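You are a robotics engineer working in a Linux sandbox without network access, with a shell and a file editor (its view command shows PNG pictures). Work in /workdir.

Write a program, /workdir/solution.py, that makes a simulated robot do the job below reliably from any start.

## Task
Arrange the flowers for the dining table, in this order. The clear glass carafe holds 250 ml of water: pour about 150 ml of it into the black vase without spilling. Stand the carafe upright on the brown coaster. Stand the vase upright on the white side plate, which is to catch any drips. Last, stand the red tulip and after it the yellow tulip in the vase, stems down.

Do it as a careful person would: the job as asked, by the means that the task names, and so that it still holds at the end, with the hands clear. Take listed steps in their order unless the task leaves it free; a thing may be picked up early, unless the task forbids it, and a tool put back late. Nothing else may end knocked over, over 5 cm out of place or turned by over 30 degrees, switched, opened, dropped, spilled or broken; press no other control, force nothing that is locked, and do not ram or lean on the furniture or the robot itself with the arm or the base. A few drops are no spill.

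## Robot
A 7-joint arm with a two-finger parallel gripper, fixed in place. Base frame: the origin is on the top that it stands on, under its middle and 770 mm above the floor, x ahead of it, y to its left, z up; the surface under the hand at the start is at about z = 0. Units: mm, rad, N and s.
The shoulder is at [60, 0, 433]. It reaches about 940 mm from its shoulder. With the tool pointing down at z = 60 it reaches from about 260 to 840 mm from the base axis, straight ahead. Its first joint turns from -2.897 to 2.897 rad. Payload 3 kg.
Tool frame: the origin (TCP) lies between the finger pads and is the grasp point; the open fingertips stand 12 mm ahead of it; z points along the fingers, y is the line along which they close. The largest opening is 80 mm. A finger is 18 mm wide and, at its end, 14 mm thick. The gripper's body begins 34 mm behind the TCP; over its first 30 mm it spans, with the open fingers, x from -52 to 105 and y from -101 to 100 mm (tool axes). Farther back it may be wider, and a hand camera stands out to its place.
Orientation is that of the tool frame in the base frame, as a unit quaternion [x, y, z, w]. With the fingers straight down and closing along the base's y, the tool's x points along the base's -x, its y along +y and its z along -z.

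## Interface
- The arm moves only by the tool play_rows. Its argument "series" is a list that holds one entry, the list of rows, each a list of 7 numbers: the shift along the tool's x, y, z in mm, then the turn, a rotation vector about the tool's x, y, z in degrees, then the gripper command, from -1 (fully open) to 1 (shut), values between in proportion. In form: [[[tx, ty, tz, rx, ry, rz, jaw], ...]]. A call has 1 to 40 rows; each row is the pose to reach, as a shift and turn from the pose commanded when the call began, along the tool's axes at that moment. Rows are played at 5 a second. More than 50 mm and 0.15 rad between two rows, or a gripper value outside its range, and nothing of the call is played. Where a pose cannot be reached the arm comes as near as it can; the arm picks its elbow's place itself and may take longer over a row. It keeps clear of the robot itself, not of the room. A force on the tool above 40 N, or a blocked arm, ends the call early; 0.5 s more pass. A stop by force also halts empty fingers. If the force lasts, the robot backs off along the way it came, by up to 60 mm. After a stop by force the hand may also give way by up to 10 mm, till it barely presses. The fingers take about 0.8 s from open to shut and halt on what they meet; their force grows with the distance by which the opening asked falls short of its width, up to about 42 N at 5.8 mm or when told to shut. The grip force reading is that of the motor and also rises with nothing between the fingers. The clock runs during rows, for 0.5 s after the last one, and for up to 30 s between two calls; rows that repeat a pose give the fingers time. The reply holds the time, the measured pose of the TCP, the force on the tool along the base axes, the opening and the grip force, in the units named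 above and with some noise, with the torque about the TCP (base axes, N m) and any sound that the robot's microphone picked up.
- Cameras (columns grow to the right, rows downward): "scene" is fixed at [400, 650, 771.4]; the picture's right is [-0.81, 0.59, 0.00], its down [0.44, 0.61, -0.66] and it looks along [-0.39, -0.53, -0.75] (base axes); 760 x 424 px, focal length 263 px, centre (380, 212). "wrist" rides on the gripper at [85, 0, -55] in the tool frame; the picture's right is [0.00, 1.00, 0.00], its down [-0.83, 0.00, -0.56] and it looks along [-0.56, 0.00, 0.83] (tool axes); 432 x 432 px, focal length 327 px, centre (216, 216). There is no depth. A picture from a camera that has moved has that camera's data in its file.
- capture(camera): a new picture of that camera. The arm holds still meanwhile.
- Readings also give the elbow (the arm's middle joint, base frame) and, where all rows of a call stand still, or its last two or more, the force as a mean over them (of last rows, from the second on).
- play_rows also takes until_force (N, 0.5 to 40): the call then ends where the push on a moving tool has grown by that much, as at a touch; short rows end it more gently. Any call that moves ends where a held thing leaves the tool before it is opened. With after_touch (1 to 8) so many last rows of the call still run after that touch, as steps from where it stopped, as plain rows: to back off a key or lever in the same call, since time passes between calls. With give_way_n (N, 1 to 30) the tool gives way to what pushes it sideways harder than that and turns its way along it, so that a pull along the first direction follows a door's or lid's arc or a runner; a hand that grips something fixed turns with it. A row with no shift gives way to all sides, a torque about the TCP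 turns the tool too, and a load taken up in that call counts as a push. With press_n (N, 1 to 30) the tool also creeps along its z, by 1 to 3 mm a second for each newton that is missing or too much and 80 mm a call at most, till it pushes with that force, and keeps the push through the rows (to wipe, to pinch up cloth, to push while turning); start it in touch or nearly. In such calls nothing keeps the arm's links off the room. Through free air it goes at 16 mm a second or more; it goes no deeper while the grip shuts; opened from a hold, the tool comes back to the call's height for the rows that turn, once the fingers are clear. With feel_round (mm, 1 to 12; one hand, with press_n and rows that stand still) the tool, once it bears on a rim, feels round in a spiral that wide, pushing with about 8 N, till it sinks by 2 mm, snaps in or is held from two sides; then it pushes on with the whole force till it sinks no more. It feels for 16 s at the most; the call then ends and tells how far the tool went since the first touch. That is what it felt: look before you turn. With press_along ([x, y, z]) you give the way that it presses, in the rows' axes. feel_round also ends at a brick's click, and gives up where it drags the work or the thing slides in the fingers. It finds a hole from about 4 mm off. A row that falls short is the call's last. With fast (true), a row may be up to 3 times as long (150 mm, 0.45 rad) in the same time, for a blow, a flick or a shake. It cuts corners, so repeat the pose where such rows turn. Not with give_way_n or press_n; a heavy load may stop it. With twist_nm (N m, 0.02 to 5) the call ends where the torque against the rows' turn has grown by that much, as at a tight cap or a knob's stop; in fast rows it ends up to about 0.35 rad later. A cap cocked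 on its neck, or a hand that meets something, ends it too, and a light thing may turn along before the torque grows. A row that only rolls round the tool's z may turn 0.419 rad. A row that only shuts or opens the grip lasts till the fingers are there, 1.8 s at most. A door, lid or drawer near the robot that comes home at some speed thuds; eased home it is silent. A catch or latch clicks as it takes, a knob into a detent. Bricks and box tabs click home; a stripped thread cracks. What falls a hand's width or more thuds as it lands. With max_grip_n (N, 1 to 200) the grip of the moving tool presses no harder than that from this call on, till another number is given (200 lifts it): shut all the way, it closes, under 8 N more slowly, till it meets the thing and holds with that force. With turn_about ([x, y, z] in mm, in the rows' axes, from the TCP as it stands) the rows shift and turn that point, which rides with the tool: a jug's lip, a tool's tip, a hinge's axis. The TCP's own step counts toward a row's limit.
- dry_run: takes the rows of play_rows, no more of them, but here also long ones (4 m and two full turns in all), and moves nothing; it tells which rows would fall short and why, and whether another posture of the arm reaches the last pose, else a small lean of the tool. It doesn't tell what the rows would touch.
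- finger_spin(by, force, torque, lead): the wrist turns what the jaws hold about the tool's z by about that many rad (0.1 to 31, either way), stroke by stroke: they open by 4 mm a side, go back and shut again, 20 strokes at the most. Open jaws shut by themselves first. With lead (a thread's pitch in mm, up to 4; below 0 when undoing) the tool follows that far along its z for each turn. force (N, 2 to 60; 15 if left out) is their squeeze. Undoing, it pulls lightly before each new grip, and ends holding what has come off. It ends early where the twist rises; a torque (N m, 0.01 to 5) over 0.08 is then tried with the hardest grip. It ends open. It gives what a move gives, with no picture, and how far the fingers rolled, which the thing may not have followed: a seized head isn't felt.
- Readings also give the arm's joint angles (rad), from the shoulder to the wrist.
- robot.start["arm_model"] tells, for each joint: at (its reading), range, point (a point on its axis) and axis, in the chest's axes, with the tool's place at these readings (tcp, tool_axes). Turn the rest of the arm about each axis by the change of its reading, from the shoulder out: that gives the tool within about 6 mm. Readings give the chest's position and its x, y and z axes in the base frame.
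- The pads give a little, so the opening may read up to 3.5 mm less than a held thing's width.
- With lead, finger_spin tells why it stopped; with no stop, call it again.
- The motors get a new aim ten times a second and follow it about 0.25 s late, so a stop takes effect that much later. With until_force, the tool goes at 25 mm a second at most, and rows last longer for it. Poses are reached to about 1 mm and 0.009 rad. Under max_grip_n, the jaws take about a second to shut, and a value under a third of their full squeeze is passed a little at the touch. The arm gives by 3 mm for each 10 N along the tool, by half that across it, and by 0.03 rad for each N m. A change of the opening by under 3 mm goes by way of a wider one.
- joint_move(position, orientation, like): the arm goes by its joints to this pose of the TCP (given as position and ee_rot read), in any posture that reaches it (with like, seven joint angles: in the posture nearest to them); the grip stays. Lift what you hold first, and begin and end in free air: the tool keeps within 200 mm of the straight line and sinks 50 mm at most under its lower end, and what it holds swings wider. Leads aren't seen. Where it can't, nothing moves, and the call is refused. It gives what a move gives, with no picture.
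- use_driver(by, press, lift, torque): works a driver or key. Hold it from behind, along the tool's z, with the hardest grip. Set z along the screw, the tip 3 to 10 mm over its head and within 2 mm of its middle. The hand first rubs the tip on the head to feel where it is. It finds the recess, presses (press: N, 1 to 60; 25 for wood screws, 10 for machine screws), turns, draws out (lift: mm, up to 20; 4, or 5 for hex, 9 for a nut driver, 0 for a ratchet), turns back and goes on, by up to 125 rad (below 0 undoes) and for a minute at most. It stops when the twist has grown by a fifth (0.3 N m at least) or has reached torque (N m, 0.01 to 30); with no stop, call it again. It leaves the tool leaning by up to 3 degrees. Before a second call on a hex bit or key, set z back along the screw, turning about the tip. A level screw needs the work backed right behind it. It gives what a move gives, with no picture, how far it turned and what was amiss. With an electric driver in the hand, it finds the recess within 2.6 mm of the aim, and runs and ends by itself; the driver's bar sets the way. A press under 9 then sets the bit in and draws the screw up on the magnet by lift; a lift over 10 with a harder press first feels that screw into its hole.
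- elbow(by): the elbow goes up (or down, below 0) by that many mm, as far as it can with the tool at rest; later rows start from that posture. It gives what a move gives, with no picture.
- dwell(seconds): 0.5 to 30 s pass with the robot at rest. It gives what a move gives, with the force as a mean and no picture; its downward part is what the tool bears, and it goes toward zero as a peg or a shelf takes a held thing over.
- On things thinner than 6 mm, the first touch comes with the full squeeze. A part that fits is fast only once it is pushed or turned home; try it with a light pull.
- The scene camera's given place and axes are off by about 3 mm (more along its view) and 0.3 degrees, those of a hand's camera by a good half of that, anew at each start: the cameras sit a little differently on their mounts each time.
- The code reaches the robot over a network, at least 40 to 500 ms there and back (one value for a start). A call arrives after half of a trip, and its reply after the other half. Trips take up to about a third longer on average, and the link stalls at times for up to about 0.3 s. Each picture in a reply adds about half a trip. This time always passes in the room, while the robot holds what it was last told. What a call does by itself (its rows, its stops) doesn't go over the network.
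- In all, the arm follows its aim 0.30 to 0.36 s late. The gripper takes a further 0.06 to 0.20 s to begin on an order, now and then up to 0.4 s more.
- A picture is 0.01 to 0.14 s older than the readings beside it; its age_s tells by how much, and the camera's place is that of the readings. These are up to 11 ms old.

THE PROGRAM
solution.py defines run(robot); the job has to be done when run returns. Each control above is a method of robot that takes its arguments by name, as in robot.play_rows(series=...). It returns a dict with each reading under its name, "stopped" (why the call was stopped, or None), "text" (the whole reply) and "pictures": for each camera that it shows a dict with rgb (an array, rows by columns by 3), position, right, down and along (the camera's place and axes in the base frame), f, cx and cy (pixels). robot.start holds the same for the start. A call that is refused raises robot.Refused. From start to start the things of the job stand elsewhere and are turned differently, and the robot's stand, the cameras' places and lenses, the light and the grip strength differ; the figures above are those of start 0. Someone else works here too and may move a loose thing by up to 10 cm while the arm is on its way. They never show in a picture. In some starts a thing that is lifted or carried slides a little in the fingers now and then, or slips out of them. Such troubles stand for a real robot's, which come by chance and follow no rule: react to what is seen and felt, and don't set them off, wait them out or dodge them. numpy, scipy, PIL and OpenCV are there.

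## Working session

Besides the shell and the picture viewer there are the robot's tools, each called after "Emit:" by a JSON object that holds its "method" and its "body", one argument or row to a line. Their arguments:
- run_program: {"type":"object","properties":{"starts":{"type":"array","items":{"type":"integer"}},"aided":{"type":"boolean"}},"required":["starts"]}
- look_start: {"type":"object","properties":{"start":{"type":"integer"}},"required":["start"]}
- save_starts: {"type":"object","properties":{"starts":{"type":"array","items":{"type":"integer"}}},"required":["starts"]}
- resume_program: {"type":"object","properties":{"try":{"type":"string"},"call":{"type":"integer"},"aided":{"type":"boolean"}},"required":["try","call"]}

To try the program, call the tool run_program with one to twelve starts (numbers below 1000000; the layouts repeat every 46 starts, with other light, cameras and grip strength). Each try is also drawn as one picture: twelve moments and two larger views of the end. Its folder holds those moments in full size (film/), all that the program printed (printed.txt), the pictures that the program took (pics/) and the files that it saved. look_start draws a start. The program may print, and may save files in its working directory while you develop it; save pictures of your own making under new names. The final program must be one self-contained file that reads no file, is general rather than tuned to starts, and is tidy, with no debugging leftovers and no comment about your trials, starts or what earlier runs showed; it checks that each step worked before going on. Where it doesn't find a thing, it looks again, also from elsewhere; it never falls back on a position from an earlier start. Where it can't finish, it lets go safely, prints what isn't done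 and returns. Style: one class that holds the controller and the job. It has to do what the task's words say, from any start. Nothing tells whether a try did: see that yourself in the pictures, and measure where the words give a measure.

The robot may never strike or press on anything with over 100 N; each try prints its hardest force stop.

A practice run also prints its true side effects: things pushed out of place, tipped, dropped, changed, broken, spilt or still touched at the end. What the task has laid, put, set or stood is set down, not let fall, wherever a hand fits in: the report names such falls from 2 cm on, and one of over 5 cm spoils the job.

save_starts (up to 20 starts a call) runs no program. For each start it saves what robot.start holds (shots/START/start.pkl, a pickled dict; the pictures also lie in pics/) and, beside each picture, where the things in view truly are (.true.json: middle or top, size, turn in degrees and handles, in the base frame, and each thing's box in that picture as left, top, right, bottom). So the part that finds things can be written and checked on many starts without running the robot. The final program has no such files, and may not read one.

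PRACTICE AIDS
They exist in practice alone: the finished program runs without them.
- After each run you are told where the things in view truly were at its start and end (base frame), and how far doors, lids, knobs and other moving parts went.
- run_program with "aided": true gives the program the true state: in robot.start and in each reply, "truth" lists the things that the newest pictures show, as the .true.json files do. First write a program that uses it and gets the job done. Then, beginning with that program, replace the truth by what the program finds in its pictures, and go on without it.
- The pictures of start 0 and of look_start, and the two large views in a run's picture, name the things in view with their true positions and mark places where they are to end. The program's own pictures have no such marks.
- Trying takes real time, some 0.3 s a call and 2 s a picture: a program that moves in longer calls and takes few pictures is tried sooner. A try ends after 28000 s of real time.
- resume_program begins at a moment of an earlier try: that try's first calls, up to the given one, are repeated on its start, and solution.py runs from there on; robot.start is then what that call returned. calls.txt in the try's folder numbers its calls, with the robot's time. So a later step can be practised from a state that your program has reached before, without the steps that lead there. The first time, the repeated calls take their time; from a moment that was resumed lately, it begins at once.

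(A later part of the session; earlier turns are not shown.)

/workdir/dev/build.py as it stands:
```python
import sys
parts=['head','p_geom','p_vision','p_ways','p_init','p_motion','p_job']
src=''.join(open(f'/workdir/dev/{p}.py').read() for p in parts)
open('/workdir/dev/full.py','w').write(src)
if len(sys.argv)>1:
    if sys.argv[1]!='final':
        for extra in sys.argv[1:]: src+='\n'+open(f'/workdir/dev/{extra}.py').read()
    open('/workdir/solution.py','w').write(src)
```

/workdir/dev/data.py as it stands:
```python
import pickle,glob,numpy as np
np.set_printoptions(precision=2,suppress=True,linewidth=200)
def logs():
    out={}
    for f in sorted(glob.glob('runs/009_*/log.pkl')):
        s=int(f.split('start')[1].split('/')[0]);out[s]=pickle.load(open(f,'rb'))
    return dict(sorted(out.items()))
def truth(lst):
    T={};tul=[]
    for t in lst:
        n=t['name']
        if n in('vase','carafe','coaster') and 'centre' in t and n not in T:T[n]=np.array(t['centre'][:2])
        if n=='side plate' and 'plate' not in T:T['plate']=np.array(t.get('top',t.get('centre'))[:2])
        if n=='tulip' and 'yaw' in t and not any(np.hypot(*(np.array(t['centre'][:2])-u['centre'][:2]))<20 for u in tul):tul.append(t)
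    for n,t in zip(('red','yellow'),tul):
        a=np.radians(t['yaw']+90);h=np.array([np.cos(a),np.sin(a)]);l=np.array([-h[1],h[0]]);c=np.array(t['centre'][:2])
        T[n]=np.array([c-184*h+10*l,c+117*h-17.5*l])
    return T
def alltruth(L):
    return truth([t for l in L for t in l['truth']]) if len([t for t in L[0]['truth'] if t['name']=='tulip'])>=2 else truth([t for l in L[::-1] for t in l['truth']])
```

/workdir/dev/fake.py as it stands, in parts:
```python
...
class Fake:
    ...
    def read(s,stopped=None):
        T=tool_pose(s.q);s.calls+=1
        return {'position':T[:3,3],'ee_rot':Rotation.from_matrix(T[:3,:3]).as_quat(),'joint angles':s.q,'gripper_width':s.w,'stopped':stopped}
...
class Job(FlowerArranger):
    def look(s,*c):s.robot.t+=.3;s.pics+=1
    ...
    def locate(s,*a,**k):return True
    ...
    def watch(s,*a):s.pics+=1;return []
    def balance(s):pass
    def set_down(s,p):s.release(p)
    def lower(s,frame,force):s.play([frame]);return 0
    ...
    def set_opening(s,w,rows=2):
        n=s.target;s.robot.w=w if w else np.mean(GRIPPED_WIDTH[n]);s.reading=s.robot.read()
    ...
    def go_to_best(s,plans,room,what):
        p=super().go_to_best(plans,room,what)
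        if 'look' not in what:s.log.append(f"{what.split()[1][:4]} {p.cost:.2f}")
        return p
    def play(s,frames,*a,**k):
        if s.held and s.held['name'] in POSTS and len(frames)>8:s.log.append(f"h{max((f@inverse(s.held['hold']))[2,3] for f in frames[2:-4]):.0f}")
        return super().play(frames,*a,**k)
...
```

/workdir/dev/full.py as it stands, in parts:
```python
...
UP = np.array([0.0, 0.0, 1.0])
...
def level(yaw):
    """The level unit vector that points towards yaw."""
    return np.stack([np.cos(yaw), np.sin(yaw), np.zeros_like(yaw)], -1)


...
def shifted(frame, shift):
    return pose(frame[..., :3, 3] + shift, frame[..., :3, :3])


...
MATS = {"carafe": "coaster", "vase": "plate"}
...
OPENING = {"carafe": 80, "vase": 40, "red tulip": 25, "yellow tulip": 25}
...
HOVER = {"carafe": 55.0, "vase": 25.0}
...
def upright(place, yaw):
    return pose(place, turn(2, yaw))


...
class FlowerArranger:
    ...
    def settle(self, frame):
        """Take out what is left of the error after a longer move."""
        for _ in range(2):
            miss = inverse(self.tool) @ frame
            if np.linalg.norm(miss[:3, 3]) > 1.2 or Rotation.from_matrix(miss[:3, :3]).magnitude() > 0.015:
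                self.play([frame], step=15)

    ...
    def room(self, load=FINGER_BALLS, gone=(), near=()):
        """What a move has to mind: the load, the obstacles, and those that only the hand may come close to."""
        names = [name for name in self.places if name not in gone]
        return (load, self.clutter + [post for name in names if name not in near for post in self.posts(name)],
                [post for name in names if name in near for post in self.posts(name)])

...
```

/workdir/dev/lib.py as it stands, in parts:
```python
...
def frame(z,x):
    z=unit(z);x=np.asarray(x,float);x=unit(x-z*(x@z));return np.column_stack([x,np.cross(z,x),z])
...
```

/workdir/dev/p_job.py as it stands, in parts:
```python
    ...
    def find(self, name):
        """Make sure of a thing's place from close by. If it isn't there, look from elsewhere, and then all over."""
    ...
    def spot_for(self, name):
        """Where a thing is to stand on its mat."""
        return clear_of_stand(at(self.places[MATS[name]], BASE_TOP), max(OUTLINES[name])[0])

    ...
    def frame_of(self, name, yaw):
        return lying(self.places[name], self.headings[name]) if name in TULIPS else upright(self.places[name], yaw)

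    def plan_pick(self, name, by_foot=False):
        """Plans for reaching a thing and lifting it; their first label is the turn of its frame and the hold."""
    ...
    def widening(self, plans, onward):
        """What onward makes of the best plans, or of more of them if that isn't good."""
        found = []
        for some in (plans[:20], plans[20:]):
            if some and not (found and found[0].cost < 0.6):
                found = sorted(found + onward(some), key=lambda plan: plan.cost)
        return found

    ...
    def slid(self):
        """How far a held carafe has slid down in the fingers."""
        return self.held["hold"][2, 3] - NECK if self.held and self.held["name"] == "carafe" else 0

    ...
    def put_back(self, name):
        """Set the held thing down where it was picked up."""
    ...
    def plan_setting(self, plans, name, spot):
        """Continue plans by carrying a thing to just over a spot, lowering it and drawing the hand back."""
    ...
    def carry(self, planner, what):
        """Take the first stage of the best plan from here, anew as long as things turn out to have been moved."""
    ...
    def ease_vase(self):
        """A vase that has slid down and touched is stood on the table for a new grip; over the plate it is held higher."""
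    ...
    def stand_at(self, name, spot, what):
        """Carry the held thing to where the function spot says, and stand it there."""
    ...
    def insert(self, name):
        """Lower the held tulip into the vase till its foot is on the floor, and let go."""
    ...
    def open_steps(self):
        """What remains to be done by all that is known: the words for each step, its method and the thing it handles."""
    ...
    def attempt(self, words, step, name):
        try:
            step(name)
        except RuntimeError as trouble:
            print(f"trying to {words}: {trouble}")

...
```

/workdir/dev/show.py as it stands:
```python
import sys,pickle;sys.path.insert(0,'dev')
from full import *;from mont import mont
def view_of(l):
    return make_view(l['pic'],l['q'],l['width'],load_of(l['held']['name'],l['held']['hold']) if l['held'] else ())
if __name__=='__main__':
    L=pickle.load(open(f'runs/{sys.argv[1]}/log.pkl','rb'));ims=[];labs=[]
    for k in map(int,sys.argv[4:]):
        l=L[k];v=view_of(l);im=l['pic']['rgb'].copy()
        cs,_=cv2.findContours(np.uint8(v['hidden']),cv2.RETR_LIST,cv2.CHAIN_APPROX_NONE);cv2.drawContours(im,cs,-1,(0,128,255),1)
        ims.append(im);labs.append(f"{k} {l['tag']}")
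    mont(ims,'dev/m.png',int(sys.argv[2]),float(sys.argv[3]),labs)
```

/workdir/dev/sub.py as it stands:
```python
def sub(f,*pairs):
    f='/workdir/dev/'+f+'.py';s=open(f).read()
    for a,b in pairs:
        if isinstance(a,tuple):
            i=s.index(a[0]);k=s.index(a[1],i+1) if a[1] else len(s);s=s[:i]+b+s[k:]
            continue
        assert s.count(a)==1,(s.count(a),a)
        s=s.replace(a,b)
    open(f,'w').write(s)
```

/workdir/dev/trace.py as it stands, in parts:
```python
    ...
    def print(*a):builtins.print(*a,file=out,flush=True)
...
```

Emit:
{"method": "run_program", "body": {
  "starts": [30,31,32],
  "aided": true
}}

```text
start 30: the program ran to its end; ended at 719 s after 472 calls; force stops 0; side effects: none; picture: runs/021_start30/film.png
truly, at the start (base frame, mm): carafe middle [435.0, 173.0, 125.0], turned 1.0 degrees; vase middle [575.0, 418.0, 100.0], turned -89.0 degrees; coaster middle [427.0, -10.0, 3.0], turned 140.0 degrees; side plate top [687.0, 178.0, 6.0], turned 96.0 degrees; tulip middle [219.0, 460.0, 8.0], turned 90.0 degrees; tulip middle [219.0, 571.0, 9.0], turned 90.0 degrees
truly, at the end (base frame, mm): carafe middle [424.0, -10.0, 131.0], turned -44.0 degrees; vase middle [695.0, 179.0, 106.0], turned -96.0 degrees; coaster middle [427.0, -9.0, 3.0], turned 140.0 degrees; tulip middle [548.0, 257.0, 8.0], turned -67.0 degrees; tulip middle [219.0, 571.0, 9.0], turned 90.0 degrees; side plate middle [688.0, 185.0, 10.0], turned 105.0 degrees; potted succulent middle [989.0, 293.0, 112.0], turned 97.0 degrees
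INJECT carafe [  1. -61.   0.]
poured 159 ml
INJECT coaster [-33. -89.   0.]
the coaster has been moved
INJECT vase [-14. -52.   0.]
the vase has been moved
INJECT vase fumble at 201.0
trying to stand the vase on the plate: the vase touched something on its way
INJECT plate [-67.   3.   0.]
the plate has been moved
trying to stand the vase on the plate: the vase stands off the middle of the plate
INJECT red tulip [ 60. -25.   0.]
INJECT hold [-34.  34.   0.]
trying to stand the red tulip in the vase: the red tulip can't be seen in the vase
trying to stand the red tulip in the vase: the red tulip didn't stay where it was seen
trying to stand the red tulip in the vase: the red tulip didn't stay where it was seen
trying to stand the red tulip in the vase: the red tulip didn't stay where it was seen
trying to stand the red tulip in the vase: the red tulip didn't stay where it was seen
trying to stand the red tulip in the vase: the red tulip didn't stay where it was seen
not done: stand the red tulip in the vase; stand the yellow tulip in the vase

start 31: the program ran to its end; ended at 235 s after 104 calls; force stops 0; side effects: none; picture: runs/021_start31/film.png
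truly, at the start (base frame, mm): carafe middle [632.0, 467.0, 125.0], turned -9.0 degrees; vase middle [284.0, 337.0, 100.0], turned 72.0 degrees; coaster middle [70.0, 631.0, 3.0], turned -64.0 degrees; side plate top [33.0, 287.0, 6.0], turned -1.0 degrees; tulip middle [481.0, 90.0, 8.0], turned -90.0 degrees; tulip middle [481.0, -21.0, 9.0], turned -90.0 degrees
truly, at the end (base frame, mm): carafe middle [633.0, 469.0, 125.0], turned -6.0 degrees; vase middle [284.0, 337.0, 100.0], turned 72.0 degrees; coaster middle [70.0, 631.0, 3.0], turned -64.0 degrees; side plate top [33.0, 287.0, 6.0], turned -1.0 degrees; tulip middle [481.0, 90.0, 8.0], turned -90.0 degrees; tulip middle [481.0, -21.0, 9.0], turned -90.0 degrees
INJECT carafe [-31.  52.   0.]
the carafe has been moved
poured 150 ml
INJECT coaster [-83.   8.   0.]
trying to stand the carafe on the coaster: the arm can't carry the carafe to the coaster
trying to stand the carafe on the coaster: the arm can't carry the carafe to the coaster
trying to stand the carafe on the coaster: the arm can't carry the carafe to the coaster
trying to stand the carafe on the coaster: the arm can't carry the carafe to the coaster
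trying to stand the carafe on the coaster: the arm can't carry the carafe to the coaster
trying to stand the carafe on the coaster: the arm can't carry the carafe to the coaster
the coaster has been moved
not done: stand the carafe on the coaster; stand the vase on the plate; stand the red tulip in the vase; stand the yellow tulip in the vase

start 32: the program ran to its end; ended at 562 s after 326 calls; force stops 0; side effects: none; picture: runs/021_start32/film.png
truly, at the start (base frame, mm): carafe middle [612.0, 96.0, 125.0], turned -29.0 degrees; vase middle [391.0, 33.0, 100.0], turned -26.0 degrees; coaster middle [402.0, 383.0, 3.0], turned 98.0 degrees; side plate top [49.0, 382.0, 6.0], turned -48.0 degrees; tulip middle [298.0, -170.0, 8.0], turned -135.0 degrees; tulip middle [219.0, -248.0, 9.0], turned -135.0 degrees
truly, at the end (base frame, mm): carafe middle [409.0, 369.0, 131.0], turned 1.0 degrees; vase middle [43.0, 381.0, 106.0], turned -16.0 degrees; coaster middle [403.0, 383.0, 3.0], turned 98.0 degrees; tulip middle [204.0, 280.0, 8.0], turned 173.0 degrees; tulip middle [219.0, -248.0, 9.0], turned -135.0 degrees; side plate middle [48.0, 384.0, 10.0], turned -50.0 degrees
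INJECT carafe [ 21. -60.   0.]
the carafe has been moved
poured 149 ml
INJECT coaster [-75. -42.   0.]
the coaster has been moved
INJECT vase [-88.  43.   0.]
the vase has been moved
INJECT vase fumble at 301.0
trying to stand the vase on the plate: the vase touched something on its way
INJECT plate [75. 10.  0.]
the plate has been moved
trying to stand the vase on the plate: the vase stands off the middle of the plate
INJECT red tulip [-26.  73.   0.]
the red tulip has been moved
INJECT hold [51. 13.  0.]
trying to stand the red tulip in the vase: the red tulip can't be seen in the vase
trying to stand the red tulip in the vase: the arm can't reach the red tulip
trying to stand the red tulip in the vase: the arm can't reach the red tulip
trying to stand the red tulip in the vase: the arm can't reach the red tulip
trying to stand the red tulip in the vase: the arm can't reach the red tulip
trying to stand the red tulip in the vase: the arm can't reach the red tulip
not done: stand the red tulip in the vase; stand the yellow tulip in the vase
```

```bash
cd /workdir && f=runs/021_start30/trace.txt; n=$(grep -n "INJECT vase fumble" $f | cut -d: -f1); sed -n "$((n-2)),\$p" $f | grep -v "weigh\|look_at/go_to" | cut -c1-200 | awk 'NR<=125'
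```

```text
#129 PIC33 scene carry/watch/watch
#130 t275 play/play/call2 p[648.  362.9 192.6] F[ 0.3 -0.2 -8.5] M[-10. -34.   0.] w9.1 g23   vase(611,369,114 t2)
INJECT vase fumble at 201.0
#131 t277 carry/play/fumble p[650.4 362.7 196.3] F[ 2.3 -0.6 -0.1] M[ 1.  2. -2.] w14.4 g1   vase(615,372,101 t2)
#132 t278 carry/play/fumble p[649.2 364.4 196.7] F[1.5 1.7 2.5] M[  9.  33. -15.] w9.9 g23   vase(612,372,102 t3)
#133 t280 play/play/call2 p[653.2 353.8 197.9] F[0.3 0.7 1.1] M[ 2. 33. -5.] w9.3 g23 stopped in row 1: the force on the tool changed by as much as was asked; the commanded pose now lies on the ro  va
#134 t281 play/play/call2 p[652.1 354.5 199.2] F[-1.1  0.6 -5. ] M[ 3. 23. -6.] w8.7 g23   vase(618,360,103 t4)
#136 t284 play/play/call2 p[652.6 354.6 199.9] F[ 0.2  0.3 -0.5] M[ 1. 30.  0.] w8.9 g24  
#138 t287 release/set_opening/call2 p[652.9 353.9 200.1] F[ 1.9 -0.2 -0.1] M[1. 1. 2.] w13.4 g1   vase(621,360,103 t4)
#139 t288 release/set_opening/call2 p[653.2 353.9 199.8] F[ 1.9  0.1 -0.7] M[1. 2. 4.] w18.4 g1   vase(622,360,102 t3)
#140 t290 withdraw/set_opening/call2 p[652.9 354.  199.1] F[ 1.9 -0.1 -1.2] M[2. 2. 1.] w39.8 g1   vase(627,360,100 t0)
#141 t293 play/play/call2 p[654.5 353.9 304.8] F[0.  0.7 0.3] M[-3.  1. -2.] w39.8 g0   vase(628,360,100 t0)
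trying to stand the vase on the plate: the vase touched something on its way
#142 t294 go_to_best/travel/call2 p[605.4 373.5 379.9] F[-0.1 -0.6 -0.7] M[ 1. -1. -2.] w39.8 g0  
#143 PIC34 wrist find_on_mat/find/look_at
  LOC vase [626.2 363.2   0. ] 0 v0.72 
#144 t296 go_to_best/travel/call2 p[684.8 185.9 348.6] F[ 0.4 -1.6 -0.3] M[2. 1. 1.] w39.8 g0  
#145 PIC35 wrist move_to_mat/find/look_at
  LOC plate [686.2 180.    0. ] 0 v0.75 
#146 t299 go_to_best/travel/call2 p[586.6 363.3 277.4] F[ 0.6 -0.2 -1.1] M[-1. -1.  0.] w39.8 g0  
#147 t300 pick_up/set_opening/call2 p[586.7 363.1 277.1] F[-0.1 -0.4  0. ] M[ 2. -1.  3.] w39.8 g0  
#148 PIC36 scene pick_up/watch/watch
#149 PIC37 wrist move_to_mat/pick_up/pick_up
  LOC vase [627.5 363.6   0. ] 0 v0.73 
#150 t302 play/play/call2 p[588.7 363.3 227.1] F[-0.7 -0.3 -0.1] M[3. 2. 2.] w39.8 g0  
#151 t306 play/play/call2 p[589.8 363.4 176.8] F[ 0.  -0.5  0.3] M[0. 0. 1.] w39.8 g0  
#152 t307 pick_up/set_opening/call2 p[589.7 363.  177.2] F[ 0.1 -0.4  0.6] M[-1. 15.  3.] w8.6 g23   vase(628,364,100 t0)
#153 t309 play/play/call2 p[590.2 363.2 192.6] F[ -0.2  -0.2 -10.2] M[-2. 31.  0.] w8.5 g23   vase(627,362,113 t2)
#160 PIC38 scene carry/watch/watch
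INJECT plate [-67.   3.   0.]
#161 t323 play/play/call2 p[585.5 197.5 207.7] F[ 0.3 -0.4 -9.3] M[12. 31.  0.] w8.5 g23   vase(619,183,128 t2)
#162 PIC39 scene move_to_mat/stand_at/carry side plate(687,178,10 t0)
#163 PIC40 wrist move_to_mat/stand_at/carry
  LOC plate [605.1 173.9   0. ] 0 v0.00 
#170 t331 play/play/call2 p[584.9 197.7 198.8] F[-0.4 -0.9 -7.9] M[ 9. 29. -2.] w8.5 g23 stopped in row 3: the force on the tool changed by as much as was asked; the commanded pose now lies on the ro 
#172 t334 play/play/call2 p[585.7 197.5 197.9] F[-1.3  1.1 -3.4] M[22. 38.  0.] w8.5 g23   side plate(687,178,11 t1)
#174 t336 play/play/call2 p[585.  197.4 197.5] F[-0.7 -0.2 -4.2] M[19. 30.  1.] w8.5 g23   vase(618,183,118 t2) side plate(687,178,12 t2)
#176 t339 play/play/call2 p[585.4 197.5 195.2] F[-0.5  0.2 -4.2] M[11. 39. -1.] w8.5 g24   vase(618,183,116 t2) side plate(686,178,15 t6)
#178 t341 play/play/call2 p[584.9 197.1 194.1] F[-1.9  0.7 -5. ] M[13. 35. -2.] w8.5 g23   vase(618,182,115 t2) side plate(685,178,16 t7)
#180 t344 play/play/call2 p[584.9 197.4 193.1] F[-0.7 -0.1 -4.8] M[13. 37.  5.] w8.5 g22   vase(618,182,114 t2) side plate(685,178,18 t9)
#182 t346 play/play/call2 p[584.4 197.7 192.1] F[-1.  -0.4 -3.3] M[10. 37.  0.] w8.5 g23   vase(618,182,113 t2) side plate(685,178,19 t11)
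#184 t349 play/play/call2 p[584.8 197.9 192.2] F[-1.6 -0.3 -0.5] M[ 8. 36.  2.] w8.5 g23  
#186 t353 release/set_opening/call2 p[583.9 197.5 192.6] F[-0.6  0.2 -0.5] M[ 1. -1. -2.] w12.2 g0   vase(614,178,112 t2) side plate(684,177,21 t13)
#187 t354 release/set_opening/call2 p[584.1 197.4 192.5] F[-0.4  0.2  0.3] M[ 2. -1. -2.] w17.4 g1   vase(612,178,111 t2) side plate(684,177,21 t14)
#188 t356 withdraw/set_opening/call2 p[584.1 197.4 192.5] F[-0.1  0.1  0. ] M[-1.  2.  1.] w40.0 g0   vase(610,178,111 t3) side plate(684,177,22 t14)
#189 t359 play/play/call2 p[583.5 198.2 294.4] F[-0.2 -0.1  1. ] M[-3.  1. -1.] w40.0 g0  
#190 t360 go_to_best/travel/call2 p[586.1 213.1 381. ] F[-0.5 -0.3 -0.7] M[0. 2. 0.] w40.0 g0  
#191 PIC41 wrist find_on_mat/find/look_at
  LOC vase [609.7 178.    6. ] 0 v0.71 
#192 PIC42 wrist attempt/move_to_mat/find_on_mat
  LOC plate [692.8 180.1   0. ] 0 v0.72 
the plate has been moved
trying to stand the vase on the plate: the vase stands off the middle of the plate
#193 t362 go_to_best/travel/call2 p[575.9 208.1 380.8] F[-0.3 -0.3 -0.2] M[-1.  1. -1.] w40.0 g0  
#194 PIC43 wrist find_on_mat/find/look_at
  LOC vase [608.1 177.    6. ] 0 v0.71 
#195 PIC44 wrist attempt/move_to_mat/find_on_mat
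#196 t366 go_to_best/travel/call2 p[573.9 196.5 283.1] F[ 0.3 -0.3 -0.5] M[ 1.  3. -2.] w40.0 g0  
#197 t367 pick_up/set_opening/call2 p[574.  196.3 283.4] F[ 0.1 -0.1 -0.2] M[-3. -1.  2.] w40.0 g0  
#198 PIC45 scene pick_up/watch/watch
#199 PIC46 wrist move_to_mat/pick_up/pick_up side plate(685,177,18 t0)
  LOC vase [614.2 181.4   6. ] 0 v0.75 
#200 t369 play/play/call2 p[580.2 201.3 232.7] F[-0.5  0.2  0.5] M[-1. -5. -1.] w40.0 g0  
#201 t372 play/play/call2 p[582.  199.6 182.6] F[0.2 0.2 0.7] M[ 2. -3.  2.] w40.0 g0  
#202 t374 pick_up/set_opening/call2 p[581.6 199.6 181.8] F[-0.9  0.4  0.2] M[11. 33.  3.] w11.1 g24   vase(620,178,112 t4) side plate(685,185,17 t0)
#203 t375 play/play/call2 p[581.8 199.4 195.6] F[ 0.2 -0.5 -8.6] M[21. 37. -1.] w10.8 g24   vase(620,178,126 t4) side plate(688,185,6 t0)
#210 t383 play/play/call2 p[579.2 201.  195.3] F[-0.3  0.3 -8.7] M[15. 31.  3.] w10.7 g23   vase(611,182,122 t2)
#217 PIC47 scene carry/watch/watch
  LOC plate [590.5 177.8   0. ] 0 v0.00 
#218 t394 play/play/call2 p[658.4 194.6 211.7] F[-0.1 -0.5 -9.2] M[15. 34.  1.] w10.7 g24   vase(693,180,138 t1)
#219 PIC48 scene move_to_mat/stand_at/carry
#220 PIC49 wrist move_to_mat/stand_at/carry side plate(688,185,10 t0)
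#227 t402 play/play/call2 p[658.5 194.7 208. ] F[ 0.   0.8 -8.9] M[15. 35.  3.] w10.7 g23   vase(692,180,134 t2)
#228 t403 play/play/call2 p[659.4 193.9 192.9] F[  0.    0.2 -10.7] M[14. 32. -2.] w10.7 g23   vase(693,179,119 t2)
#229 t406 play/play/call2 p[658.9 193.9 179.1] F[ 0.   0.4 -8.4] M[21. 33. -2.] w10.2 g24 stopped in row 12: the force on the tool changed by as much as was asked; the commanded pose now lies on the r
#231 t409 play/play/call2 p[659.3 193.8 179. ] F[-1.1 -1.1 -0.2] M[22. 31. -2.] w10.2 g24   vase(695,179,106 t0)
#233 t412 release/set_opening/call2 p[657.9 194.2 179. ] F[ 0.3  0.1 -1.4] M[ 0.  0. -2.] w14.1 g0   vase(694,179,106 t0)
#234 t414 release/set_opening/call2 p[658.6 194.3 178.8] F[ 0.1 -0.2 -0. ] M[-3.  4.  1.] w19.2 g0  
#235 t416 withdraw/set_opening/call2 p[658.6 194.3 178.7] F[-0.  -0.   0.1] M[-1. -3.  1.] w40.1 g0  
#236 t418 play/play/call2 p[661.7 192.8 280.9] F[0.7 0.1 0.8] M[-1. -2.  1.] w40.1 g0  
#237 t420 go_to_best/travel/call2 p[688.5 195.8 385.4] F[-0.1  0.3  0.6] M[-2. -2.  2.] w40.1 g0  
#238 PIC50 wrist find_on_mat/find/look_at side plate(688,185,6 t0)
  LOC vase [693.5 181.4   6. ] 0 v0.72 
#239 PIC51 wrist attempt/move_to_mat/find_on_mat
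  LOC plate [591.  227.9   0. ] 0 v0.00 False
#240 t422 go_to_best/travel/call2 p[410.9 473.7 347. ] F[0.3 0.5 1. ] M[ 1.  1. -2.] w40.1 g0  
#241 t424 go_to_best/travel/call2 p[ 62.5 513.5 314.5] F[0.1 0.3 0.1] M[1. 6. 1.] w40.1 g0  
#242 PIC52 wrist pick_tulip/find/look_at
  LOC red tulip [ 96.7 478.3   0. ] 175 v0.75 
INJECT red tulip [ 60. -25.   0.]
#243 t428 go_to_best/travel/call2 p[ 76.  480.2 225.9] F[0.8 0.1 0.1] M[ 4. -1.  1.] w40.1 g0  
#244 t430 go_to_best/travel/call2 p[152.7 453.  177.5] F[ 0.6 -0.7 -0.5] M[ 3. -5.  3.] w40.1 g0  
#245 t432 pick_up/set_opening/call2 p[152.6 453.  177.5] F[-0.2  0.1 -0.3] M[1. 4. 1.] w25.3 g0  
#246 PIC53 scene pick_up/watch/watch
  LOC red tulip [ 95.  473.7   0. ] 198 v-0.01 
#247 PIC54 wrist pick_tulip/pick_up/pick_up
  LOC red tulip [102.1 477.    0. ] 175 v0.75 
#248 t434 go_to_best/travel/call2 p[ 98.5 477.6 177.6] F[-0.2  0.4  0.9] M[-1.  0.  1.] w25.3 g0  
#249 t435 pick_up/set_opening/call2 p[ 98.6 477.1 177.6] F[ 0.1  0.1 -0. ] M[ 1. -3.  1.] w25.3 g0  
#250 PIC55 scene pick_up/watch/watch
#251 PIC56 wrist pick_tulip/pick_up/pick_up
  LOC red tulip [102.2 477.    0. ] 175 v0.75 
#252 t437 play/play/call2 p[123.1 474.7  60.3] F[ 0.7 -0.1 -0.3] M[-1.  2.  2.] w25.3 g0  
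#253 t440 play/play/call2 p[118.1 475.2  15.2] F[-0.1  0.8 -0.2] M[1. 0. 1.] w25.3 g0  
#254 t442 pick_up/set_opening/call2 p[118.  475.2  15.3] F[-0.1  0.2  0.3] M[-3. -3.  1.] w6.3 g23   tulip1(219,459,8 t88)
#255 t444 play/play/call2 p[117.8 475.4  40.7] F[ 0.9 -0.5 -0.1] M[0. 1. 1.] w6.3 g23   tulip1(219,460,34 t88)
INJECT hold [-34.  34.   0.]
#256 t446 go_to_best/travel/call2 p[254.8 456.1 239.8] F[ 0.  -0.6 -0.5] M[ 1. -1.  0.] w6.3 g23   tulip1(310,390,184 t58)
#257 t448 go_to_best/travel/call2 p[326.8 418.8 560. ] F[ 0.5 -0.2 -0.4] M[ 0.  0. -3.] w6.3 g24   tulip1(342,412,459 t13)
#258 t450 go_to_best/travel/call2 p[641.5 157.7 536.2] F[-0.5  0.5 -0.6] M[2. 0. 0.] w6.3 g23   tulip1(637,163,434 t0)
#259 PIC57 scene insert/watch/watch
#260 t456 play/play/call2 p[645.2 166.4 416.9] F[-0.4  0.  -0.3] M[-1.  8.  1.] w6.3 g24   tulip1(639,168,315 t3) side plate(688,185,10 t0)
#261 t461 play/play/call2 p[673.2 213.9 310.9] F[-1.8 -0.1  1.4] M[-7. 24. -6.] w6.4 g23   vase(695,179,106 t0) tulip1(645,182,217 t26)
#262 t462 play/play/call2 p[673.1 214.7 307.8] F[-2.1 -0.6  0.8] M[-1. 27. -9.] w6.4 g23   tulip1(645,181,215 t27)
#263 t466 play/play/call2 p[673. 214. 284.] F[-1.6  0.4  0.3] M[ 2. 14. -3.] w6.4 g23 stopped in row 17: the force on the tool changed by as much as was asked; the commanded pose now lies on the r  tu
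#264 t468 release/set_opening/call2 p[674.1 214.2 285. ] F[-0.4 -0.  -0.1] M[1. 0. 0.] w10.5 g1   tulip1(637,175,187 t34)
#265 t469 release/set_opening/call2 p[674.  214.2 284.9] F[-0.4  0.1 -0. ] M[-1.  3. -4.] w15.6 g0   tulip1(548,257,8 t88)
#266 t471 withdraw/set_opening/call2 p[674.  214.2 284.9] F[-0.1  0.1  0.2] M[-1. -2. -4.] w40.3 g0  
#267 t474 play/play/call2 p[623.5 125.1 358.5] F[ 0.  -0.2 -0.2] M[-1.  2.  1.] w40.3 g0  
#268 t477 go_to_best/travel/call2 p[675.5 134.6 571.1] F[ 0.1  0.  -0.7] M[-1.  0.  2.] w40.3 g0  
#269 PIC58 wrist put_in_vase/find_in_vase/look_at side plate(688,185,6 t0)
  LOC vase [695.7 176.8   6. ] 0 v0.75 
#270 PIC59 scene attempt/put_in_vase/find_in_vase
#271 t479 go_to_best/travel/call2 p[733.6  39.8 540.6] F[-0.1  0.5  0.3] M[-3.  1. -1.] w40.3 g0  
#272 PIC60 wrist put_in_vase/find_in_vase/look_at
```

View /workdir/runs/021_start30/film.png

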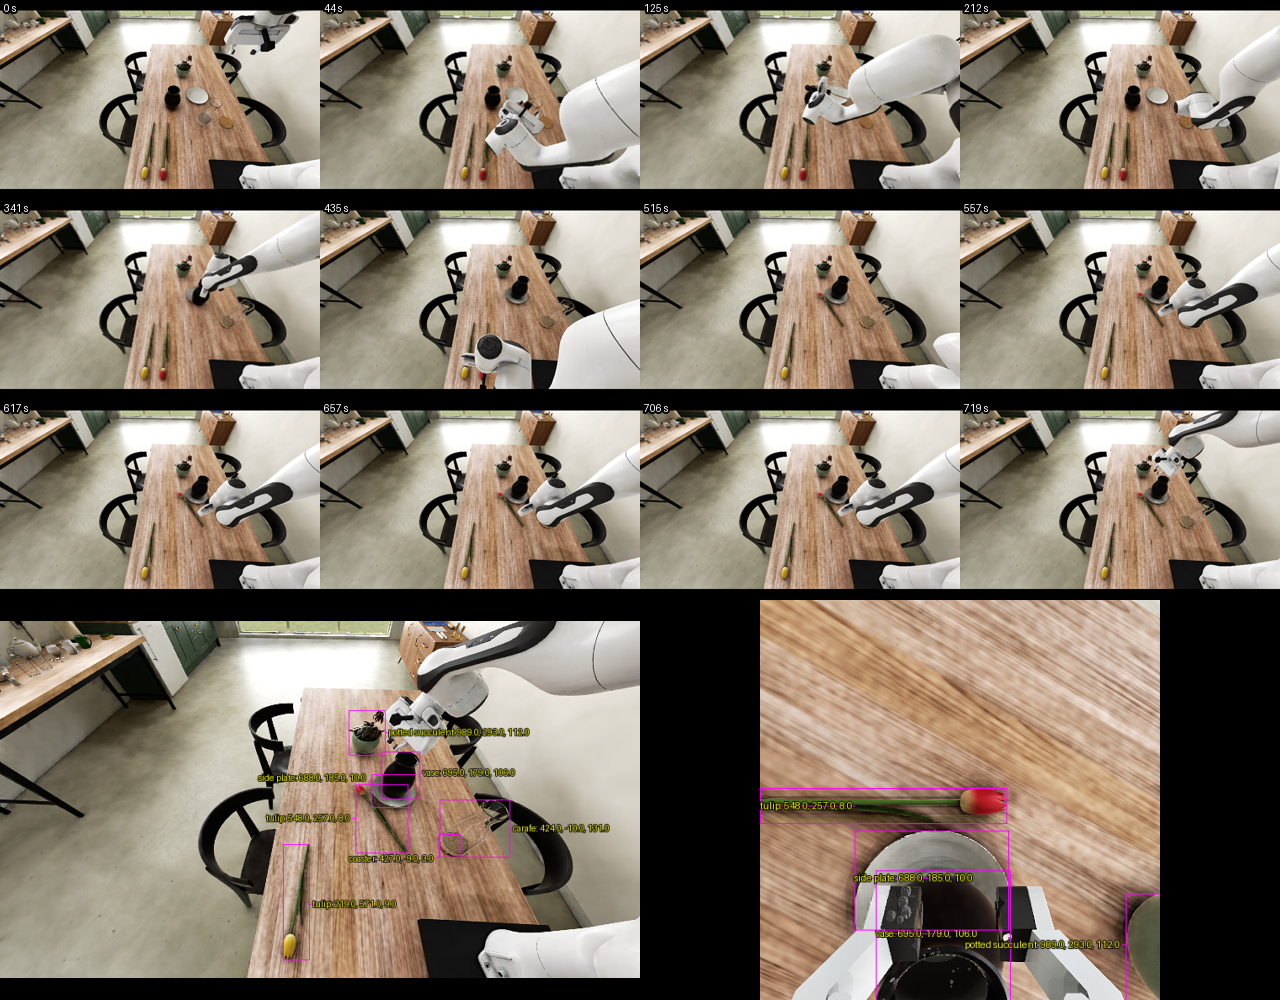

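```bash
cd /workdir && f=runs/021_start30/trace.txt; n=$(grep -n "can't be seen" $f | head -1| cut -d: -f1); sed -n "$((n)),\$p" $f | grep -v "weigh\|travel" | cut -c1-200 | awk 'NR>14 && NR<=62'; echo; f=runs/021_start32/trace.txt; n=$(grep -n "INJECT hold" $f | head -1| cut -d: -f1); sed -n "$((n)),\$p" $f | grep -v "weigh\|travel\|PIC" | cut -c1-200 | head -24
```

```text
#304 PIC73 wrist pick_tulip/find/look_at
  LOC red tulip [652.8 318.4   0. ] 28 v0.75 
#307 t528 pick_up/set_opening/call2 p[417.2 192.1 172.1] F[-0.2 -0.1 -0. ] M[-2. -2.  1.] w25.5 g0  
#308 PIC74 scene pick_up/watch/watch
  LOC carafe [369.2 -35.4   6. ] 0 v0.00 
#309 PIC75 wrist pick_tulip/pick_up/pick_up
  LOC red tulip [656.2 321.2   0. ] 28 v0.10 False
#312 PIC76 wrist pick_up/find/look_at
  LOC red tulip [652.8 319.2   0. ] 28 v0.75 
#315 t538 pick_up/set_opening/call2 p[417.5 191.6 172. ] F[-0.1  0.1  0.1] M[3. 0. 0.] w25.5 g0  
#316 PIC77 scene pick_up/watch/watch
  LOC carafe [372.5 -39.2   6. ] 0 v0.00 
#317 PIC78 wrist pick_tulip/pick_up/pick_up
  LOC red tulip [655.6 321.8   0. ] 28 v0.09 False
#320 PIC79 wrist pick_up/find/look_at
  LOC red tulip [652.6 319.2   0. ] 28 v0.75 
#323 t548 pick_up/set_opening/call2 p[417.3 192.2 172.7] F[-0.2  0.  -0.1] M[-1.  0. -2.] w25.5 g0  
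#324 PIC80 scene pick_up/watch/watch
  LOC carafe [372.4 -39.1   6. ] 0 v0.00 
#325 PIC81 wrist pick_tulip/pick_up/pick_up
  LOC red tulip [655.6 321.1   0. ] 28 v0.10 False
#328 PIC82 wrist pick_up/find/look_at
  LOC red tulip [652.8 319.4   0. ] 28 v0.75 
#331 t557 pick_up/set_opening/call2 p[418.  192.4 172.4] F[-0.2  0.1  0.2] M[ 1. -1. -2.] w25.5 g0  
#332 PIC83 scene pick_up/watch/watch
  LOC carafe [372.8 -31.6   6. ] 0 v0.00 
#333 PIC84 wrist pick_tulip/pick_up/pick_up
  LOC red tulip [655.7 321.3   0. ] 28 v0.09 False
#336 PIC85 wrist pick_up/find/look_at
  LOC red tulip [652.6 319.1   0. ] 28 v0.75 
trying to stand the red tulip in the vase: the red tulip didn't stay where it was seen
#338 PIC86 wrist pick_tulip/find/look_at
  LOC red tulip [652.7 319.2   0. ] 28 v0.75 
#341 t568 pick_up/set_opening/call2 p[417.3 191.5 172.4] F[-0.2 -0.  -0. ] M[1. 3. 0.] w25.5 g0  
#342 PIC87 scene pick_up/watch/watch
  LOC carafe [372.8 -35.5   6. ] 0 v0.00 
#343 PIC88 wrist pick_tulip/pick_up/pick_up
  LOC red tulip [656.  321.7   0. ] 28 v0.10 False
#346 PIC89 wrist pick_up/find/look_at
  LOC red tulip [652.4 319.2   0. ] 28 v0.75 
#349 t578 pick_up/set_opening/call2 p[417.2 192.2 172.5] F[-0.   0.1  0.1] M[ 0. -1. -1.] w25.5 g0  
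#350 PIC90 scene pick_up/watch/watch
  LOC carafe [376.1 -30.3   6. ] 0 v0.00 
#351 PIC91 wrist pick_tulip/pick_up/pick_up
  LOC red tulip [655.6 322.1   0. ] 28 v0.10 False
#354 PIC92 wrist pick_up/find/look_at
  LOC red tulip [652.4 319.4   0. ] 28 v0.75 
#357 t587 pick_up/set_opening/call2 p[417.5 191.6 172.3] F[ 0.   0.2 -0.1] M[6. 1. 2.] w25.5 g0  

INJECT hold [51. 13.  0.]
#281 t509 play/play/call2 p[ 69.  335.8 407. ] F[ 0.1 -0.3  0.9] M[-14.  -7.   0.] w5.8 g24   tulip1(77,329,300 t2) side plate(48,384,10 t0)
#282 t516 play/play/call2 p[ 80.7 292.9 292.6] F[0.4 0.  0.6] M[-1.  1.  2.] w5.8 g24 stopped in row 27: the force on the tool changed by as much as was asked; the commanded pose now lies on the r  tu
#283 t517 release/set_opening/call2 p[ 80.7 292.8 292.7] F[-0.1  0.2  0.1] M[ 1.  2. -1.] w10.0 g0  heard: thud  tulip1(199,278,17 t89)
#284 t518 release/set_opening/call2 p[ 80.7 292.8 292.7] F[-0.2  0.3  0. ] M[1. 2. 1.] w15.0 g0   tulip1(204,280,8 t88)
#285 t520 withdraw/set_opening/call2 p[ 80.7 292.8 292.6] F[ 0.1 -0.1 -0.1] M[ 2.  0. -2.] w39.4 g0  
#286 t523 play/play/call2 p[ 55.1 391.7 366. ] F[-0.2 -0.1 -0.6] M[-6.  1.  0.] w39.4 g0  
  LOC vase [ 42.5 380.4   6. ] 0 v0.68 
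trying to stand the red tulip in the vase: the red tulip can't be seen in the vase
  LOC vase [ 42.8 381.3   6. ] 0 v0.66 
  LOC red tulip [208.5 158.4   0. ] 269 v0.55 
  LOC red tulip [207.2 158.9   0. ] 268 v0.75 
trying to stand the red tulip in the vase: the arm can't reach the red tulip
  LOC red tulip [207.4 158.5   0. ] 269 v0.75 
trying to stand the red tulip in the vase: the arm can't reach the red tulip
  LOC red tulip [207.3 158.6   0. ] 269 v0.75 
trying to stand the red tulip in the vase: the arm can't reach the red tulip
  LOC red tulip [207.3 158.7   0. ] 269 v0.75 
trying to stand the red tulip in the vase: the arm can't reach the red tulip
  LOC red tulip [207.4 158.6   0. ] 269 v0.75 
trying to stand the red tulip in the vase: the arm can't reach the red tulip
not done: stand the red tulip in the vase; stand the yellow tulip in the vase
```

```bash
cd /workdir && grep -n "PIC.*carry\|INJECT\|LOC plate\|LOC coaster" runs/021_start32/trace.txt | cut -c1-120 | sed -n 1,40p; python3 dev/show.py 021_start30 4 0.7 39 40 48 49
```

```text
14:  LOC plate [ 52.9 381.5   0. ] 0 v2.91 
15:  LOC coaster [405.8 381.7   0. ] 0 v3.47 
23:  LOC coaster [404.1 383.    0. ] 0 v1.00 
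30:INJECT carafe [ 21. -60.   0.]
59:#44 PIC16 scene carry/watch/watch
61:#46 PIC17 scene water_vase/pour/carry
62:#47 PIC18 wrist water_vase/pour/carry
95:#79 PIC20 scene carry/watch/watch
96:INJECT coaster [-75. -42.   0.]
98:#81 PIC21 scene move_to_mat/stand_at/carry
99:#82 PIC22 wrist move_to_mat/stand_at/carry
100:  LOC coaster [409.1 372.4   0. ] 0 v0.75 
103:#84 PIC23 scene move_to_mat/stand_at/carry
104:#85 PIC24 wrist move_to_mat/stand_at/carry
134:  LOC coaster [320.4 325.7   0. ] 0 v0.00 False
141:  LOC plate [ 50.  380.6   0. ] 0 v0.75 
142:INJECT vase [-88.  43.   0.]
152:  LOC plate [-74.  368.6   0. ] 0 v0.00 
158:  LOC plate [-74.  368.6   0. ] 0 v0.00 
173:#142 PIC33 scene carry/watch/watch
174:  LOC plate [-74.  368.6   0. ] 0 v0.00 
177:INJECT vase fumble at 301.0
198:  LOC plate [ 49.  381.9   0. ] 0 v0.75 
215:#176 PIC38 scene carry/watch/watch
217:INJECT plate [75. 10.  0.]
219:#178 PIC39 scene move_to_mat/stand_at/carry
220:#179 PIC40 wrist move_to_mat/stand_at/carry
221:  LOC plate [  0.4 379.5   0. ] 0 v0.00 
256:  LOC plate [ 44. 383.   0.] 0 v0.70 
278:#230 PIC47 scene carry/watch/watch
279:  LOC plate [-80. 371.   0.] 0 v0.00 
281:#232 PIC48 scene move_to_mat/stand_at/carry side plate(48,384,10 t0)
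282:#233 PIC49 wrist move_to_mat/stand_at/carry
283:  LOC plate [ 57.1 387.6   0. ] 0 v0.37 
308:  LOC plate [-46.  456.5   0. ] 0 v0.00 False
313:INJECT red tulip [-26.  73.   0.]
335:INJECT hold [51. 13.  0.]
```

View /workdir/dev/m.png

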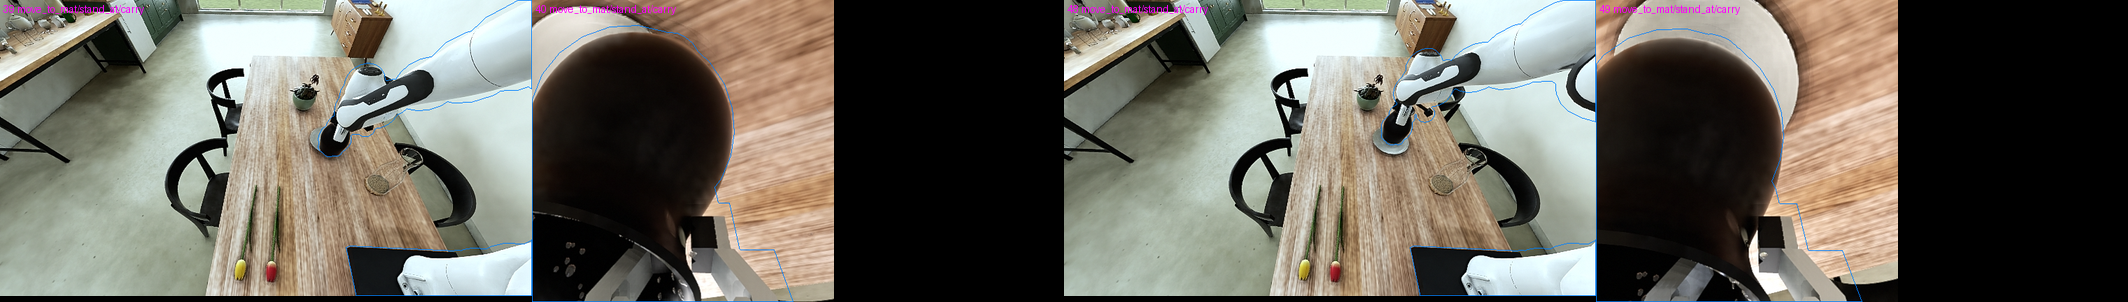

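```bash
cd /workdir/dev && cat > /tmp/ed.py <<'EOF'
from sub import sub
sub('p_job',
(("        for _ in range(4):\n            plan = self.go_to_best(self.widening","            change = abs("),
'''        doubted = False
        for _ in range(4):
            plan = self.go_to_best(self.widening(self.plan_pick(name, by_foot), onward), self.room(), f"the {name}")
            (yaw, hold), planned = plan.labels[0], self.frame_of(name, 0)
            self.set_opening(OPENING[name])
            others = set(self.watch()) - {name}
            if not self.locate([self.look("wrist")], name) and not doubted:
                doubted = True
                self.find(name)
                continue
'''),
("""            self.stand_at(name, lambda: frame[:3, 3], "its old place")
""","""            self.touch_down(name, lambda: frame[:3, 3], "its old place")
            self.set_down(frame[:3, 3])
"""),
(("            if self.play(plans[0].ways[0], step=22","    def ease_vase"),
'''            if self.play(plans[0].ways[0], step=22, step_angle=0.09, touch=3.5 if name == "vase" else None):
                self.ease_vase()
            elif not self.watch():
                return plans[0]
        raise RuntimeError(f"the {name} didn't get to {what}")

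'''),
("""            self.set_down(foot + aside)
""","""            self.set_down(foot + aside)
            raise RuntimeError("the vase touched something on its way")
"""),
(("    def stand_at(","    # ------------------------------------------------------------ the job"),
'''    def touch_down(self, name, spot, what):
        """Carry the held thing to where the function spot says and lower it; how far above that spot it touched."""
        plan = self.carry(lambda plans: self.plan_setting(plans, name, spot()), what)
        self.balance()
        goal = upright(spot(), plan.labels[0]) @ self.held["hold"]
        self.settle(shifted(goal, HOVER[name] * UP))
        return self.lower(goal, 3)

'''),
("""        if self.slid():
            self.put_back(name)
        if not self.held:
            for needed""","""        if not self.held:
            for needed"""),
("""        self.stand_at(name, lambda: self.spot_for(name), f"the {MATS[name]}")
""","""        if self.touch_down(name, lambda: self.spot_for(name), f"the {MATS[name]}") > 10:
            self.play([shifted(self.tool, 15 * UP)], step=5)
            raise RuntimeError(f"the {name} met something higher than the middle of the {MATS[name]}")
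        self.set_down(self.spot_for(name))
"""),
("""                self.put_back(name)
            raise
""","""            raise
"""),
(("    def attempt(","def run(robot)"),
'''    def attempt(self, words, step, name):
        """Take a step; False, and a word on why, if something went wrong."""
        try:
            step(name)
        except RuntimeError as trouble:
            print(f"trying to {words}: {trouble}")
            return False
        return True

    def free_hand(self):
        for _ in range(3):
            if self.held:
                self.attempt(f"put the {self.held['name']} back", self.put_back, self.held["name"])

    def run(self):
        """Take the first open step till none is left. After any trouble the step begins anew, with an empty hand."""
        tries = Counter()
        while self.open_steps():
            words, step, name = self.open_steps()[0]
            tries[words] += 1
            if self.held and self.held["name"] != name:
                self.free_hand()
            if tries[words] > TRIES or (self.held and self.held["name"] != name):
                break
            if not self.attempt(words, step, name):
                self.free_hand()
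        self.free_hand()
        left = "; ".join(words for words, _, _ in self.open_steps())
        print(f"not done: {left}" if left else "all done")


'''),
)
sub('p_ways',("SAFE = 0.2\n","SAFE, TRIES = 0.2, 8\n"))
sub('x',("""            d=rng.uniform(35,55)*level(rng.uniform(0,6.28));print('INJECT hold',d.round());j.held['hold']=shifted(j.held['hold'],d)
        return ins(name)""","""            print('INJECT early touch');lo=j.lower
            def pl2(frames,step=28.,step_angle=.1,touch=None):
                j.play=play;pl(frames[:1],step,step_angle,touch);return True
            se=j.settle
            def se2(f):se(f);j.settle=se;j.play=pl2
            j.settle=se2
        return ins(name)"""))
EOF
python3 -c "import sys;sys.path.insert(0,'.');exec(open('/tmp/ed.py').read())"
cd .. && python3 dev/build.py && python3 dev/fake.py 3 7 | cut -c1-170 && python3 dev/build.py trace x
```

```text
 3   12s sim 298s calls 90 pics 34 cara 0.27 h93 h173 h221 h93 vase 0.13 h31 red 0.18 the 0.13 yell 0.55 the 0.49 | all done
 7   20s sim 329s calls 107 pics 39 cara 0.35 h173 h221 h93 vase 0.26 h31 red 0.41 the 0.20 yell 0.69 yell 0.63 the 0.54 | all done
```

Emit:
{"method": "run_program", "body": {
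  "starts": [33,34,35],
  "aided": true
}}

```text
start 33: the program ran to its end; ended at 1135 s after 687 calls; force stops 0; side effects: none; picture: runs/022_start33/film.png
truly, at the start (base frame, mm): carafe middle [455.0, 359.0, 125.0], turned 153.0 degrees; vase middle [525.0, 98.0, 100.0], turned -69.0 degrees; coaster middle [388.0, -23.0, 3.0], turned -114.0 degrees; side plate top [318.0, -283.0, 6.0], turned 70.0 degrees; tulip middle [736.0, 15.0, 8.0], turned -45.0 degrees; tulip middle [814.0, -63.0, 9.0], turned -45.0 degrees
truly, at the end (base frame, mm): carafe middle [389.0, -25.0, 131.0], turned -50.0 degrees; vase middle [316.0, -281.0, 106.0], turned -129.0 degrees; coaster middle [388.0, -23.0, 3.0], turned -114.0 degrees; tulip middle [294.0, -287.0, 183.0], turned -128.0 degrees; tulip middle [637.0, -273.0, 8.0], turned 51.0 degrees
INJECT carafe [45. 25.  0.]
the carafe has been moved
poured 146 ml
INJECT coaster [  6. -53.   0.]
the coaster has been moved
trying to stand the carafe on the coaster: the carafe stands off the middle of the coaster
INJECT vase [ 65. -48.   0.]
the vase has been moved
INJECT vase fumble at 294.0
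trying to stand the vase on the plate: the vase slipped out of the fingers
INJECT plate [61. -2.  0.]
the plate has been moved
INJECT red tulip [-90.  -1.   0.]
the red tulip has been moved
INJECT early touch
trying to stand the red tulip in the vase: the red tulip didn't reach the floor of the vase
INJECT yellow tulip [-46.  30.   0.]
INJECT drop
trying to stand the yellow tulip in the vase: the yellow tulip slipped out of the fingers
trying to stand the yellow tulip in the vase: didn't find the yellow tulip
trying to stand the yellow tulip in the vase: didn't find the yellow tulip
trying to stand the yellow tulip in the vase: didn't find the yellow tulip
trying to stand the yellow tulip in the vase: didn't find the yellow tulip
trying to stand the yellow tulip in the vase: didn't find the yellow tulip
trying to stand the yellow tulip in the vase: didn't find the yellow tulip
trying to stand the yellow tulip in the vase: didn't find the yellow tulip
not done: stand the yellow tulip in the vase

start 34: the program ran to its end; ended at 818 s after 418 calls; force stops 0; side effects: none; picture: runs/022_start34/film.png
truly, at the start (base frame, mm): carafe middle [604.0, -255.0, 125.0], turned -10.0 degrees; vase middle [372.0, -106.0, 100.0], turned -112.0 degrees; coaster middle [594.0, 314.0, 3.0], turned 1.0 degrees; side plate top [286.0, 191.0, 6.0], turned 125.0 degrees; tulip middle [404.0, -347.0, 8.0], turned -135.0 degrees; vase top [372.0, -106.0, 8.0], turned -112.0 degrees; tulip middle [325.0, -425.0, 9.0], turned -135.0 degrees
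truly, at the end (base frame, mm): carafe middle [586.0, 297.0, 131.0], turned 57.0 degrees; vase middle [277.0, 190.0, 106.0], turned -34.0 degrees; coaster middle [596.0, 314.0, 3.0], turned 1.0 degrees; side plate top [278.0, 186.0, 6.0], turned 135.0 degrees; tulip middle [281.0, 167.0, 184.0], turned -33.0 degrees; vase top [277.0, 190.0, 14.0], turned -34.0 degrees; tulip middle [258.0, 175.0, 184.0], turned -96.0 degrees
INJECT carafe [ 10. -81.   0.]
the carafe has been moved
poured 147 ml
INJECT coaster [-80. -21.   0.]
the coaster has been moved
INJECT vase [ 61. -60.   0.]
the vase has been moved
INJECT vase fumble at 125.0
trying to stand the vase on the plate: the vase didn't get to the plate
INJECT plate [ 25. -40.   0.]
the plate has been moved
trying to stand the vase on the plate: the vase touched something on its way
INJECT red tulip [ 75. -58.   0.]
the red tulip has been moved
INJECT early touch
trying to stand the red tulip in the vase: the red tulip didn't reach the floor of the vase
INJECT yellow tulip [ 55. -82.   0.]
the yellow tulip has been moved
INJECT drop
trying to stand the yellow tulip in the vase: the yellow tulip slipped out of the fingers
all done

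start 35: the program ran to its end; ended at 943 s after 607 calls; force stops 0; side effects: tulip on the floor; picture: runs/022_start35/film.png
truly, at the start (base frame, mm): carafe middle [265.0, 100.0, 125.0], turned -12.0 degrees; vase middle [471.0, -67.0, 100.0], turned 136.0 degrees; coaster middle [352.0, -373.0, 3.0], turned 152.0 degrees; side plate top [630.0, -288.0, 6.0], turned 86.0 degrees; tulip middle [480.0, 241.0, 8.0], turned 45.0 degrees; tulip middle [559.0, 319.0, 9.0], turned 45.0 degrees
truly, at the end (base frame, mm): carafe middle [352.0, -349.0, 131.0], turned -72.0 degrees; vase middle [630.0, -285.0, 106.0], turned 73.0 degrees; tulip middle [638.0, -263.0, 183.0], turned 95.0 degrees; tulip middle [1353.0, -14.0, -761.0], turned 36.0 degrees
INJECT carafe [ 82. -18.   0.]
poured 153 ml
INJECT coaster [45. 28.  0.]
the coaster has been moved
INJECT vase [-48.  72.   0.]
the vase has been moved
INJECT vase fumble at 108.0
INJECT plate [-56.  -3.   0.]
trying to stand the vase on the plate: the vase met something higher than the middle of the plate
the plate has been moved
INJECT red tulip [-91. -36.   0.]
the red tulip has been moved
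INJECT early touch
trying to stand the red tulip in the vase: the red tulip didn't reach the floor of the vase
INJECT yellow tulip [-30.  49.   0.]
INJECT drop
trying to stand the yellow tulip in the vase: the yellow tulip slipped out of the fingers
trying to stand the yellow tulip in the vase: joint_move was refused: it found no way there; nothing moved
trying to stand the yellow tulip in the vase: didn't find the yellow tulip
trying to stand the yellow tulip in the vase: didn't find the yellow tulip
trying to stand the yellow tulip in the vase: didn't find the yellow tulip
trying to stand the yellow tulip in the vase: didn't find the yellow tulip
trying to stand the yellow tulip in the vase: didn't find the yellow tulip
trying to stand the yellow tulip in the vase: didn't find the yellow tulip
not done: stand the yellow tulip in the vase
```

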